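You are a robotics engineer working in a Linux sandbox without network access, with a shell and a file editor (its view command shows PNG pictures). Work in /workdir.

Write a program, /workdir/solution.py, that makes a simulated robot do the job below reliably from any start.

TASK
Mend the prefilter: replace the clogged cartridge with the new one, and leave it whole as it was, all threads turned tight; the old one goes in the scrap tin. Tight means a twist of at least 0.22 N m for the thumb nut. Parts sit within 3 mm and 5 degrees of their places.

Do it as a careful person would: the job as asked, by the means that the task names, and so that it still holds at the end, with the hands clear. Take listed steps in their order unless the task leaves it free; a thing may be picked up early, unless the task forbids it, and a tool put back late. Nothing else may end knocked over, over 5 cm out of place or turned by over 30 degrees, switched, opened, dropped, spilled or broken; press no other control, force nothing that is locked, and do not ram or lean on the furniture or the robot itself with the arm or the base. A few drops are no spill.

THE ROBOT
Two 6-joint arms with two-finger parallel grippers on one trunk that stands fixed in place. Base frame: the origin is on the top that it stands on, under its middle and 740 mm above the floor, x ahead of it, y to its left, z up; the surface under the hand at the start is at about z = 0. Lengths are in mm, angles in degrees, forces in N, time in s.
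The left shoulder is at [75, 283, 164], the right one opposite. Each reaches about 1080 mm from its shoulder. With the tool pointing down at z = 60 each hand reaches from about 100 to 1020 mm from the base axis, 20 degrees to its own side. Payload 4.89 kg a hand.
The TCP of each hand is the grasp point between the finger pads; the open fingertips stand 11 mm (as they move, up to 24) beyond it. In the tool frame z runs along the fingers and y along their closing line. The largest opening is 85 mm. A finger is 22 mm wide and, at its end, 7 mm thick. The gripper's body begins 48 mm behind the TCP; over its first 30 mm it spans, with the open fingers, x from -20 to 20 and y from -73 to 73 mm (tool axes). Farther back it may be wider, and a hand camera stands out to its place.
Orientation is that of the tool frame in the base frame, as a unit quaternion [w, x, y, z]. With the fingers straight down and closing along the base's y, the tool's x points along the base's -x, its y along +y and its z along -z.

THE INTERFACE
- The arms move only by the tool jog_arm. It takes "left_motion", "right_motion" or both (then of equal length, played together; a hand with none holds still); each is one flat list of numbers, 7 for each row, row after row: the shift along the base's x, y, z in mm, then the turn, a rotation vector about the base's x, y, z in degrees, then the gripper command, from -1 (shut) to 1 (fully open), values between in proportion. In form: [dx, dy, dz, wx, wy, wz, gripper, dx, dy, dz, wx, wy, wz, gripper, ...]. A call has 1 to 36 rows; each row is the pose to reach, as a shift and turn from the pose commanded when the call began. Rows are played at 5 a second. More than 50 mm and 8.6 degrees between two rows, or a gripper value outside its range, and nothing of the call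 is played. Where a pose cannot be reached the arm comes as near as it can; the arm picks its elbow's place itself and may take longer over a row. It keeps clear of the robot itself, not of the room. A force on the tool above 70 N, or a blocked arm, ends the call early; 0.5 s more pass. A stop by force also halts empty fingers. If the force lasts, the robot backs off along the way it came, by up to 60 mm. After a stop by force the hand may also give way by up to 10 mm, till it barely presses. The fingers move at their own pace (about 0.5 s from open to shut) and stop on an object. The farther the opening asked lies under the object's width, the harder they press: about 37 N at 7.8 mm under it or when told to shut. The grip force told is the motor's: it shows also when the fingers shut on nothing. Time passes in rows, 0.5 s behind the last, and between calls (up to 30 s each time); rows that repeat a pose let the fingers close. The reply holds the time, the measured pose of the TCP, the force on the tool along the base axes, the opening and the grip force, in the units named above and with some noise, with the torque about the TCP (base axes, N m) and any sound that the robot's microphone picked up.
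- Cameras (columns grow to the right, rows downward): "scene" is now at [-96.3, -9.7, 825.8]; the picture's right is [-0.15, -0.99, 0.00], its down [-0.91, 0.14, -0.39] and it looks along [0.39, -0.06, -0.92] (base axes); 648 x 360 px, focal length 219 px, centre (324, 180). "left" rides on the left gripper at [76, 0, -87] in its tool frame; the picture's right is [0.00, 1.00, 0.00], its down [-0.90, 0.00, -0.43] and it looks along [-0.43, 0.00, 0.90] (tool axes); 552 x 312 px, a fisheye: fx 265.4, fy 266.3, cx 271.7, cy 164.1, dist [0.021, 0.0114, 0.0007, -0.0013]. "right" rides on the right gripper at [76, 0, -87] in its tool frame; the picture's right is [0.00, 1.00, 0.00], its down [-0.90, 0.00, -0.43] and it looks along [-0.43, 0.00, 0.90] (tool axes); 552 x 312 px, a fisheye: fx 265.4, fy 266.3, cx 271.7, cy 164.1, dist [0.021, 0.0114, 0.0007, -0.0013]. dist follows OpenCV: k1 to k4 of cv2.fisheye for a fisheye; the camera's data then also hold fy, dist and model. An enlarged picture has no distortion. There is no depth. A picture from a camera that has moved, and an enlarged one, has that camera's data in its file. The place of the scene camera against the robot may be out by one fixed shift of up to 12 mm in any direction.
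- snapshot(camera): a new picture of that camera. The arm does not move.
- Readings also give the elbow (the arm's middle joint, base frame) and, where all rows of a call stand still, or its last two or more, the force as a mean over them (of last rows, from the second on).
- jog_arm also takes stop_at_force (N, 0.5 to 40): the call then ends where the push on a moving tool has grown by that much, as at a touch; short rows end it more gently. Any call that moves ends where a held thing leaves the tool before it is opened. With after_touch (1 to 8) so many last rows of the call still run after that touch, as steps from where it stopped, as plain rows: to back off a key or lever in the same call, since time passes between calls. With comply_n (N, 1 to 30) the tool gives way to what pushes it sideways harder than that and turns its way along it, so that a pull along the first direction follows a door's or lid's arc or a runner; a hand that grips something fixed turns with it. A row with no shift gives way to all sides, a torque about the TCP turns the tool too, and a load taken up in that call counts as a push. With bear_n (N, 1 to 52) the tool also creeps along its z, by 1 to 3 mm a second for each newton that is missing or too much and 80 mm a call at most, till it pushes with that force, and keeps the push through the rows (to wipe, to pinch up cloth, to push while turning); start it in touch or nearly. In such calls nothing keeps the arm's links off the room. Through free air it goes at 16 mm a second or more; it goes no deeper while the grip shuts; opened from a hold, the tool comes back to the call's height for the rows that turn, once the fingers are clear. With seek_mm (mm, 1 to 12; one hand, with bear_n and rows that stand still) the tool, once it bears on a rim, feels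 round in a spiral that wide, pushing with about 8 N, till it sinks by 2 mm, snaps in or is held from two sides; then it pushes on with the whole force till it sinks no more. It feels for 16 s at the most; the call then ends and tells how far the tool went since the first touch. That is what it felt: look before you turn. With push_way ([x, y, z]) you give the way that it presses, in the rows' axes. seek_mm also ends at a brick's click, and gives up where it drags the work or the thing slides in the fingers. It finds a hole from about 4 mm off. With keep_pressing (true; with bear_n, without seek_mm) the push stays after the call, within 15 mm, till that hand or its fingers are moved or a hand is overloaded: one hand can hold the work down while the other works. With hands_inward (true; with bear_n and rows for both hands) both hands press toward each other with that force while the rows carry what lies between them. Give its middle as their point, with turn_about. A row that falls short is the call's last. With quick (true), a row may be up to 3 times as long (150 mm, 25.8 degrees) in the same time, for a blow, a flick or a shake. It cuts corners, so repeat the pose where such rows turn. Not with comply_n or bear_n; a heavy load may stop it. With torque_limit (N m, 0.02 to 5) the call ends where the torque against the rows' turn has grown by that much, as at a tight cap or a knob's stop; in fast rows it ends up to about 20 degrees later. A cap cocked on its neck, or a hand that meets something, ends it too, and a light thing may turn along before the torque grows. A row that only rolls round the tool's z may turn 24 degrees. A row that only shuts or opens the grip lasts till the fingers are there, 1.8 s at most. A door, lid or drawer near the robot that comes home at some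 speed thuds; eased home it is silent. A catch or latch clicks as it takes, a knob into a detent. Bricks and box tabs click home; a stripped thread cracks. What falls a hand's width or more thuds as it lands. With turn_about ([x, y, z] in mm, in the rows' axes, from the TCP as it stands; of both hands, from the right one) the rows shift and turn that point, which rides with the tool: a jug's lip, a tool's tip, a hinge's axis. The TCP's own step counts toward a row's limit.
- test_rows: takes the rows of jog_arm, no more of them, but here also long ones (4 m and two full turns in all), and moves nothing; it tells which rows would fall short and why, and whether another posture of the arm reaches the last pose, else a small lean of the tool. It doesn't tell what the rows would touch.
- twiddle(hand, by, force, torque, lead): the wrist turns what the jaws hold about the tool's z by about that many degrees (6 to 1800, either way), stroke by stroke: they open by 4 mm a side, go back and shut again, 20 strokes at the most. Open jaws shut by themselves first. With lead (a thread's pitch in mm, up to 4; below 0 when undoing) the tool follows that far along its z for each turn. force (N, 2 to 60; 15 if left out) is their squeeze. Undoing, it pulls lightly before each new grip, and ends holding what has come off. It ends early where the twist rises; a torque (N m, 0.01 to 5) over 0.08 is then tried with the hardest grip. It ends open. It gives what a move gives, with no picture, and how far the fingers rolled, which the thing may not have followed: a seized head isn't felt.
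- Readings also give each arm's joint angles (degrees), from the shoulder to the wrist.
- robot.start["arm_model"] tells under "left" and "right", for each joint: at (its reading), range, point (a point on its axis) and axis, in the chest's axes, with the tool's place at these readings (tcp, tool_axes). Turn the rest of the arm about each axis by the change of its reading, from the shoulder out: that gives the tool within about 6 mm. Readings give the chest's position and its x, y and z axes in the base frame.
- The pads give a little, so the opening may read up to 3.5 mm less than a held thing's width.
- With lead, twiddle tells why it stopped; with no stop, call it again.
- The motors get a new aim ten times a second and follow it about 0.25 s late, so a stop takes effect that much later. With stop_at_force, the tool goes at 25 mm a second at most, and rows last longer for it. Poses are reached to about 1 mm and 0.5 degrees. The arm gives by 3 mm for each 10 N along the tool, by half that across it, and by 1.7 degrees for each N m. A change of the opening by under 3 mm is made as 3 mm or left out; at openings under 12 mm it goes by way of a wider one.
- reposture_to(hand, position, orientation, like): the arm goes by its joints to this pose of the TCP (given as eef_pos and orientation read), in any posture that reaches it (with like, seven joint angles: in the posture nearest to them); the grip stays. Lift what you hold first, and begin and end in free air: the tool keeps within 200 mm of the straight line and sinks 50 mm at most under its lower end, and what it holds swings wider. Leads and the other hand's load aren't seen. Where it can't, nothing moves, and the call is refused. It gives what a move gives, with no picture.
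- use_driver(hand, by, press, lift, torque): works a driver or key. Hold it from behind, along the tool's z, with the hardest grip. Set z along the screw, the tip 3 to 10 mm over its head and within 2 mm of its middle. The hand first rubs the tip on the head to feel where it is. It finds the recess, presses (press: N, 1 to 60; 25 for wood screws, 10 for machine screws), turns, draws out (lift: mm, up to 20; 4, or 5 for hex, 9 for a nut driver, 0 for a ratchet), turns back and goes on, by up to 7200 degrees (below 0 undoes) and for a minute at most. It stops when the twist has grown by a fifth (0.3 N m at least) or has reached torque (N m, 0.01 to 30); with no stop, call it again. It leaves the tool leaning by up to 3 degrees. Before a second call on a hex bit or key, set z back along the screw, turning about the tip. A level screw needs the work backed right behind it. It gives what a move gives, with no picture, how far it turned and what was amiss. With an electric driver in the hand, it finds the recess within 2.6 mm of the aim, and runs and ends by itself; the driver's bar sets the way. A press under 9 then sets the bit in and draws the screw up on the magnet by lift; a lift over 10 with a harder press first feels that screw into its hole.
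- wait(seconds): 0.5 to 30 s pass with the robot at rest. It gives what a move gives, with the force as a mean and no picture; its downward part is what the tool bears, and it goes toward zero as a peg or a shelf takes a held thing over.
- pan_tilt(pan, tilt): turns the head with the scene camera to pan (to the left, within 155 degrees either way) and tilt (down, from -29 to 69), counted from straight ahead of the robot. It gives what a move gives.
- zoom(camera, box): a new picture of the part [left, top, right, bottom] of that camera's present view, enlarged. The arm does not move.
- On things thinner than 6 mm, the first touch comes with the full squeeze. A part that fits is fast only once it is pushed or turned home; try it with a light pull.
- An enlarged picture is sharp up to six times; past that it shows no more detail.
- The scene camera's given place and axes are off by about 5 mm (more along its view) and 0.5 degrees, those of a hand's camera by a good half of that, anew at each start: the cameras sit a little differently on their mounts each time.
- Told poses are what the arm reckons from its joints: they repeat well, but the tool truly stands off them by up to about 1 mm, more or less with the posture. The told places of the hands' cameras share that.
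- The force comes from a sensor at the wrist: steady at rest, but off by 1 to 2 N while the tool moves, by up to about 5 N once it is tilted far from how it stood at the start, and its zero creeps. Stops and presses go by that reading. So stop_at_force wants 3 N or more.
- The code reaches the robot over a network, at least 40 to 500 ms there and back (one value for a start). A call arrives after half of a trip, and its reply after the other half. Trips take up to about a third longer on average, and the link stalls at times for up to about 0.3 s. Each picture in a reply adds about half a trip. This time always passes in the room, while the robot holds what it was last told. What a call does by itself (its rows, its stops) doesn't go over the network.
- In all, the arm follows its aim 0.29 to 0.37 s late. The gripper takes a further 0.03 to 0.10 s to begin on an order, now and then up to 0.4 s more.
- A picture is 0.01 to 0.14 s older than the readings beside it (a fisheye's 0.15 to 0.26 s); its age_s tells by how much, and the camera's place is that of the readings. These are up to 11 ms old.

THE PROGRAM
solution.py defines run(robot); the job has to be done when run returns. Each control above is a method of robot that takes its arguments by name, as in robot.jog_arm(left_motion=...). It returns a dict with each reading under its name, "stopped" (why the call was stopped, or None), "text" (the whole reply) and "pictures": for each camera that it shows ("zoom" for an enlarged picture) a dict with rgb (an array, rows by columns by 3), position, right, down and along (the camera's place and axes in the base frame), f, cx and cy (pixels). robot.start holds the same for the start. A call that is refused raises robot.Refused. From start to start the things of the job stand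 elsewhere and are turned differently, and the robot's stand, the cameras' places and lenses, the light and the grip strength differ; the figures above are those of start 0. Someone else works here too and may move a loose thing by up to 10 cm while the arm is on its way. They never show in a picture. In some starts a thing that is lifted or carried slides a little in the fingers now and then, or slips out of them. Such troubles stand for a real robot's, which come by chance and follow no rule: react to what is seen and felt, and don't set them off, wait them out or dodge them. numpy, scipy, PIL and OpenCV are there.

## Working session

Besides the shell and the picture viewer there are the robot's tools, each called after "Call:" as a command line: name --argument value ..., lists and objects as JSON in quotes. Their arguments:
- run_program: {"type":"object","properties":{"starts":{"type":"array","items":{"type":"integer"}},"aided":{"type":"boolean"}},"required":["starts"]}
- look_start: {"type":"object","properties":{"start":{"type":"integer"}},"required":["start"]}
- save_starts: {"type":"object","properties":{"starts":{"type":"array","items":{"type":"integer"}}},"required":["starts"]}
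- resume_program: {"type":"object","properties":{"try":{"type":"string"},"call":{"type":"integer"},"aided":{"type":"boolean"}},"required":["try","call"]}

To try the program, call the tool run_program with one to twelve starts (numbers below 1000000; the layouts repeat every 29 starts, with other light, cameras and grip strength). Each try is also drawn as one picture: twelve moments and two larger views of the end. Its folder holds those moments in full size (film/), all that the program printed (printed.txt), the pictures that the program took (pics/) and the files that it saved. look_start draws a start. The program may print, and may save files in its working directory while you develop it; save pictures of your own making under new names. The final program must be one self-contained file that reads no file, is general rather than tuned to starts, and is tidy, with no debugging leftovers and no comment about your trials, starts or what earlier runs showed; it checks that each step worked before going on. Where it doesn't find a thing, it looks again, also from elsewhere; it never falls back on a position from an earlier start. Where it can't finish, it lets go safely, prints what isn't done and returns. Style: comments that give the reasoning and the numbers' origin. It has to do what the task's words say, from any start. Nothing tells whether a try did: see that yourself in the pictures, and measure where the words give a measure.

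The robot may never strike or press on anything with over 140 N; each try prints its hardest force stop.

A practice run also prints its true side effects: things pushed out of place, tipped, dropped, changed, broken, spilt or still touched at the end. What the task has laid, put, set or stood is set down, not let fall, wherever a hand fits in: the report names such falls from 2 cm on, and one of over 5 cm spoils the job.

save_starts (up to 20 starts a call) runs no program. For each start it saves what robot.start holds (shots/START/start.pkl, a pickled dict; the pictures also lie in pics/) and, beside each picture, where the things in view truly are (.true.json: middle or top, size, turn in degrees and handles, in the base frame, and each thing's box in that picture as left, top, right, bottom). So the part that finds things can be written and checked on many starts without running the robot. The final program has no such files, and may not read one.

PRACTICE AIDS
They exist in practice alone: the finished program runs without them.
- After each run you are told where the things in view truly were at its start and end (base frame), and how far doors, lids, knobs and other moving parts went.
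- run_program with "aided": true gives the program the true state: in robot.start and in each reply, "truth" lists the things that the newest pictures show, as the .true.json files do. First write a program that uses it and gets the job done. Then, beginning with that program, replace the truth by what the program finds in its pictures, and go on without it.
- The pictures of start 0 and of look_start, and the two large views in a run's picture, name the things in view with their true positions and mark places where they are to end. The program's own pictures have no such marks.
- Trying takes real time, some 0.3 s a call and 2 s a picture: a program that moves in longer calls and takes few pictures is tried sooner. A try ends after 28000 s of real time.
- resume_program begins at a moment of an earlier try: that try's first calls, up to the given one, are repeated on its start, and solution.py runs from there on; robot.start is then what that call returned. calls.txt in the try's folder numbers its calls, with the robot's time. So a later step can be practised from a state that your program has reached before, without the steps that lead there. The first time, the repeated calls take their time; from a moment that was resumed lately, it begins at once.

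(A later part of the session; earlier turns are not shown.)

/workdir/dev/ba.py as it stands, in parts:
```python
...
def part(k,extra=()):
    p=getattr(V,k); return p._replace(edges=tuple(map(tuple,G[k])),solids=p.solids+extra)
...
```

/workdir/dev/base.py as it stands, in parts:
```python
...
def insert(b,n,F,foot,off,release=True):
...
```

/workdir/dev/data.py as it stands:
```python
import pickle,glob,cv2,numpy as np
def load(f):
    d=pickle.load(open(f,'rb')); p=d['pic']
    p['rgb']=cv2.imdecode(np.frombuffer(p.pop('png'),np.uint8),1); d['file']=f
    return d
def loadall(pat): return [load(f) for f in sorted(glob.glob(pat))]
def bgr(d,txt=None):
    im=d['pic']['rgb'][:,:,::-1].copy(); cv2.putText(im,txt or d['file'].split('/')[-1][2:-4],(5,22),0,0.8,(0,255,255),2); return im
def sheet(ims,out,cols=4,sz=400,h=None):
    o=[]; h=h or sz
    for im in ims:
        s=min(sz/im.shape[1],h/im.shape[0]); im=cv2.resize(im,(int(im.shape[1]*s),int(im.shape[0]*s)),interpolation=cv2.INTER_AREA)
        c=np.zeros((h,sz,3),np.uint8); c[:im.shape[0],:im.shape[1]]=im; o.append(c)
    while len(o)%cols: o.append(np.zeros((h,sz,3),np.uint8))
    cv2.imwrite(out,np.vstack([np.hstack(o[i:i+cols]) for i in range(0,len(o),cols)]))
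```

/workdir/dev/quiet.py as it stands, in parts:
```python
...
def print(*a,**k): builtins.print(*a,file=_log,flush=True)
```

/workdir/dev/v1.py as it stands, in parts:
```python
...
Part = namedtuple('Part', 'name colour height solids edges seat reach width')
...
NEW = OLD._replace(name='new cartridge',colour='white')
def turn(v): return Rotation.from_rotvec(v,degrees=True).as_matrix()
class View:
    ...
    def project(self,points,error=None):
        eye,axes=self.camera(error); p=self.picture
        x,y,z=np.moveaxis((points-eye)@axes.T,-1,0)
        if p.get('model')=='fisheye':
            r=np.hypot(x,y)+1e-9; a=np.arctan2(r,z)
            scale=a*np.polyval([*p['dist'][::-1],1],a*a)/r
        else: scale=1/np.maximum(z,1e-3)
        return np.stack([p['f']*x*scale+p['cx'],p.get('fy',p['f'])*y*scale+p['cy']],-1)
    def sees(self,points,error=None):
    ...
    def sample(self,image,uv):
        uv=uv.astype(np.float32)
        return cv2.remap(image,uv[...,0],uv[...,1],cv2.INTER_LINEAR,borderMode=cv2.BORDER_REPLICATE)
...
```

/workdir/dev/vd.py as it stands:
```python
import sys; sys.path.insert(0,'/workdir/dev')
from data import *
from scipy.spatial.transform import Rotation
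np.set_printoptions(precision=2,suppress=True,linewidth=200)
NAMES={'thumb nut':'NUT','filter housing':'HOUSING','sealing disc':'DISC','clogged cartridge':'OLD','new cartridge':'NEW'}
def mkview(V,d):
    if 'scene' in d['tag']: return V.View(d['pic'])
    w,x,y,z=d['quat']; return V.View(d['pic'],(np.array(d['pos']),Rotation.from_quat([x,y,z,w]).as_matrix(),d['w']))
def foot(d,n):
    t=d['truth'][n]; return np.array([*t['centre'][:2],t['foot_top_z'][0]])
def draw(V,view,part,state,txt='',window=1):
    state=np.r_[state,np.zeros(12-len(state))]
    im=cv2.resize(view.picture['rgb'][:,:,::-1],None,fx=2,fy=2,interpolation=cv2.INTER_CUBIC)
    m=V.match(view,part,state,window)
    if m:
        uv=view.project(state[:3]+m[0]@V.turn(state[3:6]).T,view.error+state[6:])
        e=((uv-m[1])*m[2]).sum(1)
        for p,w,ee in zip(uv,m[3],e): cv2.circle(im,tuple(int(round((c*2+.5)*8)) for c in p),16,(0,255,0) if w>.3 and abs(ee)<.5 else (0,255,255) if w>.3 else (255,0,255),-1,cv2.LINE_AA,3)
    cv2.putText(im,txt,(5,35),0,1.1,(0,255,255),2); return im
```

```bash
cd /workdir && python3 - <<'E'
s=open('dev/v1.py').read()
a=s.index('Part = '); b=s.index('def turn')
s=s[:a]+'''Part = namedtuple('Part', 'name colour face height solids edges seat reach width')
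NUT = Part('thumb nut','red',(0,15,21),22,((9,0,11),(16,11,21)),((17.45,20.9,'far',1.25),(17.7,13.8,'near',1.25)),162,6,37.6)
HOUSING = Part('housing','blue',(19,31,121),136,((32.5,118,121),(18,121,135)),((33,118,'near',0),(32.9,121.1,'far',0),(17.2,136,'all',0),(4.55,136,'all',0)),26,10,36.1)
DISC = Part('sealing disc','black',(7,23,3),18,((25,0,4),(11,4,17)),((24.9,-0.3,'near',0),(25,2.8,'far',0),(10.2,17.8,'all',0),(4.55,17.8,'all',0)),121,12,22.0)
OLD = Part('clogged cartridge','brown',(13,22,95),95,((24,0,95),),((23.2,95,'all',0),(9.5,93,'all',0),(24,95,'flanks',0)),26,7,47.9)
NEW = OLD._replace(name='new cartridge',colour='white')
TOP = Part('filter','red',(0,15,183),184,((18,147,184),),((17.45,182.9,'far',1.25),(17.7,175.8,'near',1.25),(33,144,'near',0),(32.9,147.1,'far',0)),0,0,0)
COLOURS={'red':((.68,-.04,-.16),(.25,.2,.6)),'blue':((-.2,.31,-.3),(.13,.15,.5)),'brown':((.3,-.23,-.47),(.12,.12,.5)),'black':((0,.04,-.65),(.1,.1,.3)),'white':((.03,-.04,.3),(.1,.1,.45))}
'''+s[b:]+'''
CELL=1.5
def tint(view):
    h,w=view.log.shape[:2]
    c=view.log-np.median(view.log[h//8:h*5//8,w//5:w*4//5].reshape(-1,3),0)
    return np.dstack([c[...,0]-c[...,1],c[...,2]-c[...,1],c.mean(2)])
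def likeness(view,colour):
    mean,spread=COLOURS[colour]
    return np.exp(-0.5*(((tint(view)-mean)/spread)**2).sum(2)).astype(np.float32)
def grid(centre,reach):
    steps=np.arange(-round(reach/CELL),round(reach/CELL)+1)*CELL
    x,y=np.meshgrid(centre[0]+steps,centre[1]+steps)
    return np.dstack([x,y,0*x])
def plan(view,image,cells,z):
    points=cells+(0,0,z); flat=view.sample(image,view.project(points)); seen=view.sees(points)
    return flat,seen
def grain(view,cells,z):
    flat,seen=plan(view,view.log,cells,z)
    g=cv2.Sobel(flat,-1,1,0,scale=1/8)+1j*cv2.Sobel(flat,-1,0,1,scale=1/8)
    square=cv2.blur(np.dstack([(g*g).sum(2).real,(g*g).sum(2).imag,(abs(g)**2).sum(2)]),(2,2) if 0 else (3,3))
    return square[...,:2]/(square[...,2:]+0.04**2)*seen[...,None]
def rim_score(field,points,normals):
    half=int(np.abs(points).max()/CELL)+2; kernel=np.zeros((2*half+1,2*half+1,2),np.float32)
    j,i=(np.round(points/CELL).astype(int)+half).T
    np.add.at(kernel,(i,j),np.c_[np.cos(2*normals),np.sin(2*normals)]/len(points))
    return sum(cv2.filter2D(field[...,k],-1,kernel[...,k],borderType=cv2.BORDER_CONSTANT) for k in(0,1))
def ring_mean(image,inner,outer):
    r=np.linalg.norm(grid((0,0),outer),axis=2); kernel=((r>=inner)&(r<=outer)).astype(np.float32)
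    return cv2.filter2D(image,-1,kernel/kernel.sum(),borderType=cv2.BORDER_CONSTANT)
def peaks(score,cells,count,apart=25):
    out=[]; score=score.copy()
    for _ in range(count):
        at=np.unravel_index(score.argmax(),score.shape); out.append((float(score[at]),cells[at].copy()))
        score[np.linalg.norm(cells-cells[at],axis=2)<apart]=-1
    return out
def candidates(view,part,centre,reach,count=3):
    cells=grid(centre,reach+40); a=np.radians(np.arange(0,360,3)); inner,outer,z=part.face
    flat,seen=plan(view,likeness(view,part.colour),cells,centre[2]+z)
    score=ring_mean(flat*seen,inner,outer)
    rims=[rim_score(grain(view,cells,centre[2]+h),r*np.c_[np.cos(a),np.sin(a)],a) for r,h,side,_ in part.edges if side in('all','far') and r>8]
    score*=np.prod(np.clip(rims,0,1),axis=0)**(1/len(rims))
    if part is TOP: score*=ring_mean(plan(view,likeness(view,'blue'),cells,147)[0],19,31)
    return [(s,p+(0,0,centre[2])) for s,p in peaks(score,cells,count)]
def tin_rim(yaw,length=150,width=120,corner=12):
    u=np.linspace(-1,1,30); l,w=length/2,width/2
    p=np.concatenate([np.c_[u*(l-corner),0*u+s*w] for s in(1,-1)]+[np.c_[0*u+s*l,u*(w-corner)] for s in(1,-1)])
    return p@turn((0,0,yaw))[:2,:2].T,np.radians(np.repeat([90,90,0,0],30)+yaw)
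def tin_candidates(view,centre,reach,count=3,size=(150,120)):
    cells=grid(centre,reach+100); field=grain(view,cells,35); yaws=np.arange(0,180,3)
    scores=np.array([rim_score(field,*tin_rim(y,*size)) for y in yaws])
    out=[]
    for s,p in peaks(scores.max(0),cells,count,60):
        i,j=np.argwhere((cells==p).all(2))[0]; out.append((s,p,yaws[scores[:,i,j].argmax()]))
    return out
'''
open('dev/v1.py','w').write(s)
E
cat > /tmp/t3.py <<'E'
import sys; sys.path.insert(0,'/workdir/dev')
from vd import *; import v1 as V, time
st={}
for f in sorted(glob.glob('runs/01[569]_*/d_*.pkl')):
    if not any(t in f for t in('scenezoom','scenemid','far_','calib_wide','tin_after')): continue
    d=load(f); v=mkview(V,d); sc='scene' in f
    for n,k in list(NAMES.items())+[('filter housing','TOP')]:
        if n not in d['truth'] or d['truth'][n]['tilt']>5: continue
        P=foot(d,n)
        if k=='TOP':
            if not('scenezoom' in f or 'calib' in f): continue
            P[2]=0
        if P[2]>20: continue
        if 'far' in d['tag'] and n not in d['tag']: continue
        if 'tin' in d['tag'] and k!='OLD': continue
        if 'calib' in f and k!='TOP': continue
        c=V.candidates(v,getattr(V,k),np.array([340,0,P[2]]) if sc else P+(20,20,0),400 if sc else 150)
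        e=[np.linalg.norm(p-P) for s,p in c]; i=int(np.argmin(e))
        fa=max(s for j,(s,p) in enumerate(c) if j!=i)
        st.setdefault((k,sc),[]).append([c[i][0],fa,c[i][0]/max(fa,1e-3),e[i]])
        if i or e[i]>25: print(f,k,i,e,[round(s,2) for s,p in c])
for k,s in st.items(): print(k,len(s),'true',np.percentile(np.array(s)[:,0],[0,50]),'false',np.percentile(np.array(s)[:,1],[50,100]),'ratio min %.2f'%np.array(s)[:,2].min(),'err',np.percentile(np.array(s)[:,3],[50,100]))
E
time python3 /tmp/t3.py
```

```text
runs/016_start14/d_002_scenezoom.pkl TOP 1 [np.float64(13.509256086106296), np.float64(12.165525060596439), np.float64(72.29280738773394)] [0.43, 0.02, 0.0]
runs/019_start14/d_002_scenezoom.pkl TOP 1 [np.float64(13.509256086106296), np.float64(12.165525060596439), np.float64(175.56266687425318)] [0.42, 0.02, 0.02]
runs/019_start19/d_028_scenemid.pkl NUT 1 [np.float64(457.4890709077103), np.float64(15.628499608087784), np.float64(272.63941387847797)] [0.16, 0.09, 0.06]
runs/019_start61/d_002_scenezoom.pkl TOP 1 [np.float64(16.5), np.float64(10.606601717798213), np.float64(64.76109943476871)] [0.4, 0.02, 0.0]
runs/019_start61/d_028_scenemid.pkl OLD 1 [np.float64(16.140012391568973), np.float64(16.070158679988197), np.float64(45.23549491273418)] [0.78, 0.1, 0.03]
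('NEW', True) 37 true [0.73 0.92] false [0.21 0.32] ratio min 2.70 err [10.77 18.56]
('TOP', True) 26 true [0.02 0.42] false [0.01 0.43] ratio min 0.04 err [ 8.69 15.44]
('TOP', False) 28 true [0.4  0.45] false [0.02 0.03] ratio min 13.46 err [2.95 6.04]
('OLD', False) 15 true [0.78 0.83] false [0.05 0.08] ratio min 10.67 err [2.69 5.85]
('NEW', False) 17 true [0.78 0.91] false [0.18 0.31] ratio min 2.92 err [4.12 7.02]
('DISC', False) 17 true [0.6  0.64] false [0.1  0.18] ratio min 3.52 err [4.12 7.78]
('HOUSING', False) 17 true [0.69 0.74] false [0.24 0.26] ratio min 2.81 err [4.03 5.66]
('NUT', False) 17 true [0.12 0.79] false [0.01 0.04] ratio min 3.43 err [4.03 6.04]
('NUT', True) 11 true [0.09 0.76] false [0.41 0.44] ratio min 0.60 err [11.05 16.45]
('HOUSING', True) 11 true [0.63 0.71] false [0.46 0.48] ratio min 1.35 err [13.15 18.34]
('DISC', True) 11 true [0.35 0.63] false [0.13 0.15] ratio min 2.76 err [10.61 17.26]
('OLD', True) 10 true [0.1 0.8] false [0.08 0.78] ratio min 0.13 err [ 9.76 16.07]
real	0m40.290s
user	0m37.623s
sys	0m3.370s
```

```bash
cd /workdir && python3 - <<'E'
import sys; sys.path.insert(0,'dev')
from data import *
D=[load(glob.glob('runs/019_start19/d_*%s.pkl'%t)[-1]) for t in ('scenemid','far_thumb_nut','near_thumb_nut','gripped_thumb_nut','near_sealing_disc','near_new_cartridge','near_filter_housing','gripped_new_cartridge')]
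sheet([bgr(d) for d in D],'/tmp/a.png',4,480)
E
cat > /tmp/t4.py <<'E'
import sys; sys.path.insert(0,'/workdir/dev')
from vd import *; import v1 as V, time
for size in ((150,120),(147,117),(144,114)):
  st={}
  for f in sorted(glob.glob('runs/01[569]_*/d_*.pkl')):
    if not any(t in f for t in('scenezoom','scenemid','tin')): continue
    d=load(f); v=mkview(V,d); sc='scene' in f
    t=d['truth']['scrap']; P=np.array([*t['top'][:2],0])
    c=V.tin_candidates(v,np.array([340,-50,0]) if sc else P+(20,20,0),300 if sc else 150,size=size)
    e=np.linalg.norm(c[0][1]-P); ye=(c[0][2]-t['yaw']+90)%180-90
    st.setdefault(d['tag'],[]).append([c[0][0],c[1][0],e,abs(ye)])
    if e>22 or abs(ye)>4: print(f,e,ye,[round(s[0],2) for s in c])
  for k,s in st.items(): s=np.array(s); print(size,k,len(s),'true',np.percentile(s[:,0],[0,10,50]),'false',np.percentile(s[:,1],[50,100]),'err',np.percentile(s[:,2],[50,100]))
E
time python3 /tmp/t4.py
```

```text
Traceback (most recent call last):
  File "/tmp/t4.py", line 8, in <module>
    t=d['truth']['scrap']; P=np.array([*t['top'][:2],0])
      ~~~~~~~~~~^^^^^^^^^
KeyError: 'scrap'

real	0m0.461s
user	0m0.600s
sys	0m0.048s
```

View /tmp/a.png

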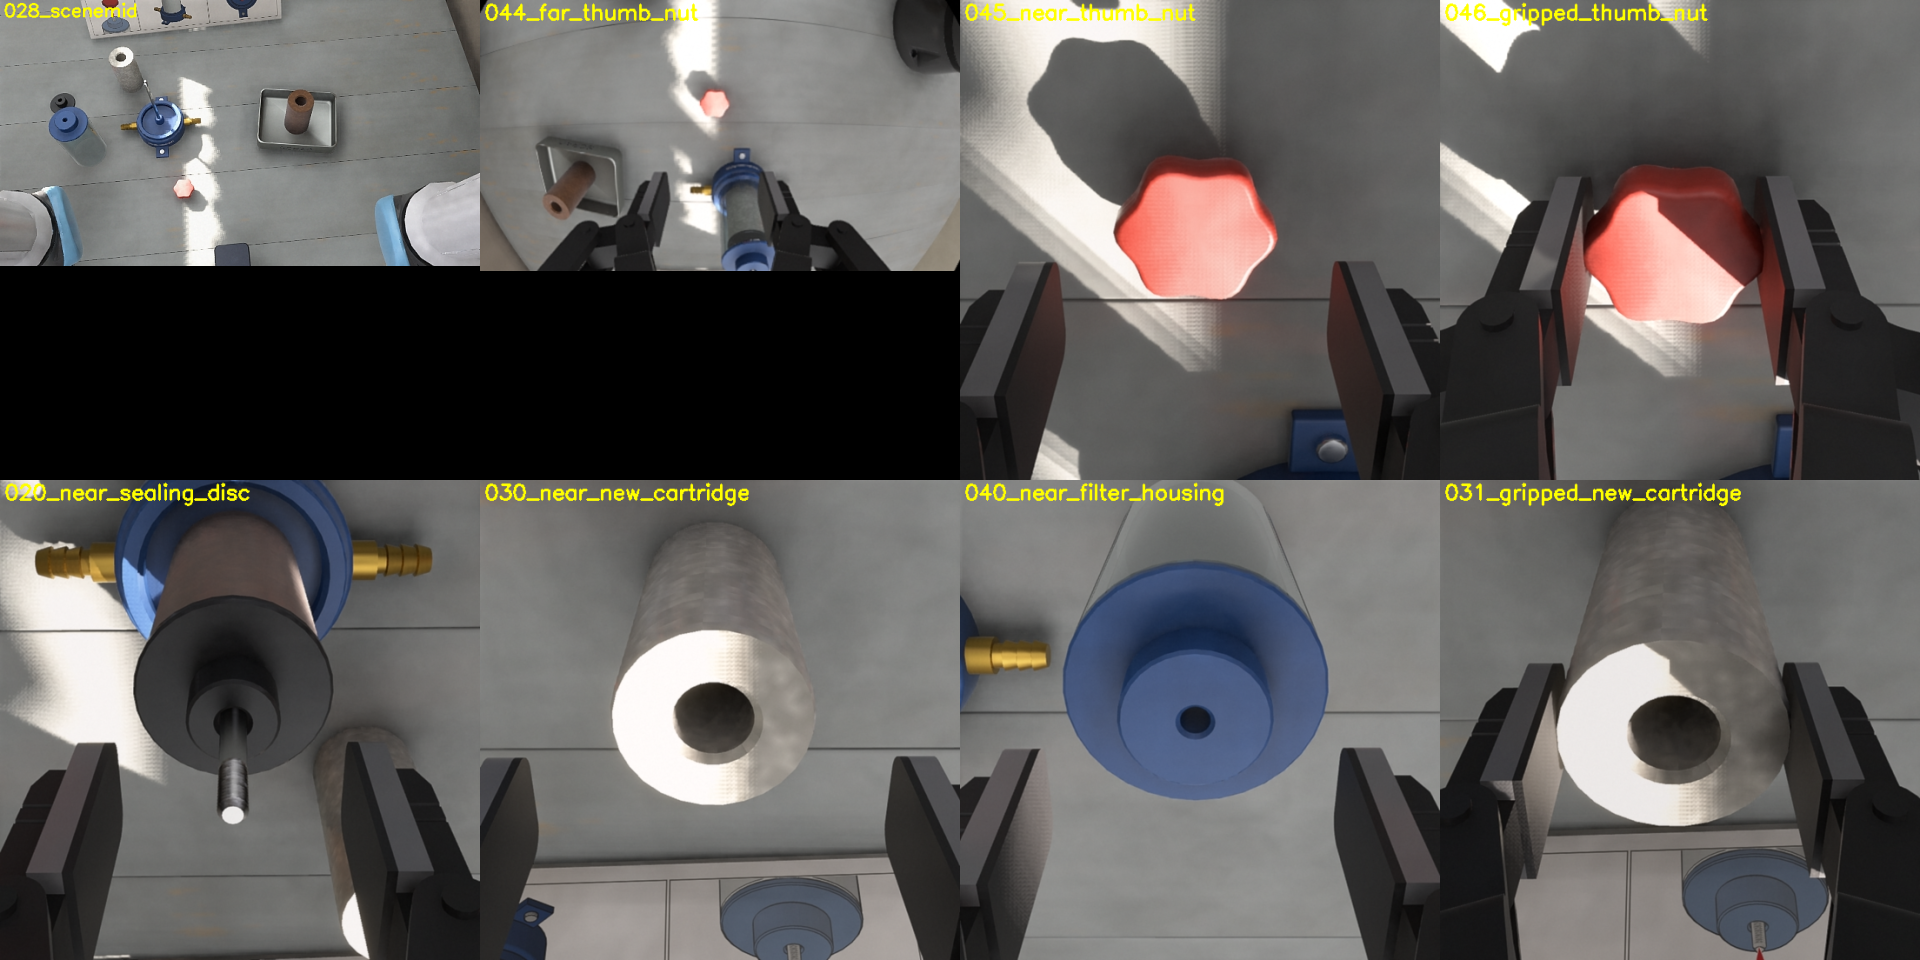

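```bash
cd /workdir && sed -i "s/    t=d\['truth'\]\['scrap'\]/    if 'scrap' not in d['truth']: continue\n    t=d['truth']['scrap']/" /tmp/t4.py && time python3 /tmp/t4.py; python3 - <<'E'
import json,glob
rows=[]
for i in range(29):
    T={}
    for f in glob.glob(f'/workdir/shots/{i}/pics/*.true.json'):
        t=json.load(open(f)); t=t['things'] if isinstance(t,dict) else t
        for x in t: T[x['name']]=x
    c=lambda n:(T[n].get('centre') or T[n].get('top'))[:2] if n in T else None
    print(i,'F',c('filter housing'),'N',c('new cartridge'),'T',c('scrap'),T.get('scrap',{}).get('yaw'),'L',c('leaflet'),T.get('leaflet',{}).get('yaw'))
E
```

```text
(150, 120) scenezoom 12 true [0.87 0.89 0.94] false [0.51 0.56] err [ 8.84 17.56]
(150, 120) tin held 11 true [0.5  0.59 0.69] false [0.36 0.41] err [ 2.69 13.21]
(150, 120) tin after 11 true [0.7  0.73 0.88] false [0.39 0.5 ] err [2.69 8.38]
(150, 120) scenemid 11 true [0.86 0.88 0.94] false [0.5  0.53] err [ 9.71 17.56]
(147, 117) scenezoom 12 true [0.93 0.94 0.96] false [0.51 0.59] err [ 9.85 17.1 ]
(147, 117) tin held 11 true [0.65 0.66 0.73] false [0.35 0.4 ] err [2.69 8.06]
(147, 117) tin after 11 true [0.81 0.88 0.94] false [0.39 0.46] err [2.55 6.58]
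(147, 117) scenemid 11 true [0.93 0.93 0.94] false [0.51 0.55] err [ 9.71 17.1 ]
(144, 114) scenezoom 12 true [0.91 0.92 0.95] false [0.54 0.61] err [ 9.1 17.1]
(144, 114) tin held 11 true [0.68 0.69 0.74] false [0.37 0.4 ] err [2.69 8.06]
(144, 114) tin after 11 true [0.89 0.95 0.96] false [0.35 0.46] err [3.2  6.58]
(144, 114) scenemid 11 true [0.9  0.9  0.92] false [0.51 0.63] err [ 8.63 17.56]
0 F [340.0, 120.0] N [171.0, 98.0] T [317.0, -116.0] 4.0 L [555.0, 251.0] -98.0
1 F [290.0, 120.0] N [359.0, 13.0] T [415.0, -146.0] -60.0 L [551.0, 280.0] -97.0
2 F [340.0, 70.0] N [196.0, -38.0] T [255.0, -231.0] -119.0 L [647.0, 119.0] -101.0
3 F [340.0, 120.0] N [428.0, 30.0] T [395.0, -123.0] -146.0 L [656.0, 159.0] -96.0
4 F [340.0, 70.0] N [220.0, 87.0] T [394.0, -172.0] -154.0 L [633.0, 110.0] -95.0
5 F [340.0, 120.0] N [240.0, 55.0] T [365.0, -161.0] -124.0 L [528.0, 264.0] -89.0
6 F [290.0, 70.0] N [411.0, -17.0] T [185.0, -200.0] -122.0 L [607.0, 55.0] -83.0
7 F [290.0, 120.0] N [300.0, -15.0] T [280.0, -237.0] -63.0 L [562.0, 257.0] -85.0
8 F [290.0, 70.0] N [232.0, -83.0] T [306.0, -255.0] -95.0 L [574.0, 171.0] -84.0
9 F [340.0, 20.0] N [168.0, -100.0] T [330.0, -291.0] -115.0 L [595.0, -87.0] -104.0
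10 F [340.0, 120.0] N [146.0, 19.0] T [307.0, -213.0] -112.0 L [544.0, 21.0] -96.0
11 F [240.0, 70.0] N [174.0, -100.0] T [298.0, -221.0] -88.0 L [533.0, 148.0] -89.0
12 F [340.0, 20.0] N [369.0, -86.0] T [201.0, -130.0] 50.0 L [567.0, 77.0] -78.0
13 F [340.0, 120.0] N [221.0, -22.0] T [355.0, -175.0] -99.0 L [578.0, 245.0] -105.0
14 F [340.0, 20.0] N [402.0, -134.0] T [224.0, -313.0] -61.0 L [591.0, -23.0] -96.0
15 F [340.0, 20.0] N [399.0, -120.0] T [368.0, -309.0] -56.0 L [636.0, -39.0] -79.0
16 F [340.0, 120.0] N [123.0, 30.0] T [418.0, -70.0] 7.0 L [656.0, 61.0] -90.0
17 F [290.0, 70.0] N [149.0, -56.0] T [235.0, -251.0] -88.0 L [511.0, -28.0] -88.0
18 F [340.0, 120.0] N [299.0, 3.0] T [352.0, -220.0] -71.0 L [617.0, 110.0] -102.0
19 F [340.0, 120.0] N [448.0, 181.0] T [319.0, -145.0] -100.0 L [671.0, 64.0] -88.0
20 F [340.0, 120.0] N [258.0, 47.0] T [428.0, -68.0] -62.0 L [682.0, 201.0] -89.0
21 F [290.0, 120.0] N [161.0, 101.0] T [346.0, -226.0] -60.0 L [594.0, 266.0] -84.0
22 F [290.0, 120.0] N [265.0, -74.0] T [368.0, -228.0] -93.0 L [521.0, 272.0] -82.0
23 F [340.0, 120.0] N [232.0, -25.0] T [302.0, -212.0] -76.0 L [569.0, 20.0] -81.0
24 F [340.0, 70.0] N [259.0, -35.0] T [352.0, -173.0] -91.0 L [607.0, 84.0] -104.0
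25 F [340.0, 20.0] N [333.0, -173.0] T [131.0, -165.0] -2.0 L None None
26 F [340.0, 120.0] N [394.0, -1.0] T [228.0, -118.0] -77.0 L [602.0, 244.0] -89.0
27 F [290.0, 20.0] N [260.0, -96.0] T [330.0, -240.0] 169.0 L [541.0, 163.0] -74.0
28 F [290.0, 120.0] N [244.0, -18.0] T [158.0, -191.0] -108.0 L [498.0, 235.0] -72.0
real	3m10.132s
user	3m4.711s
sys	0m4.225s
```

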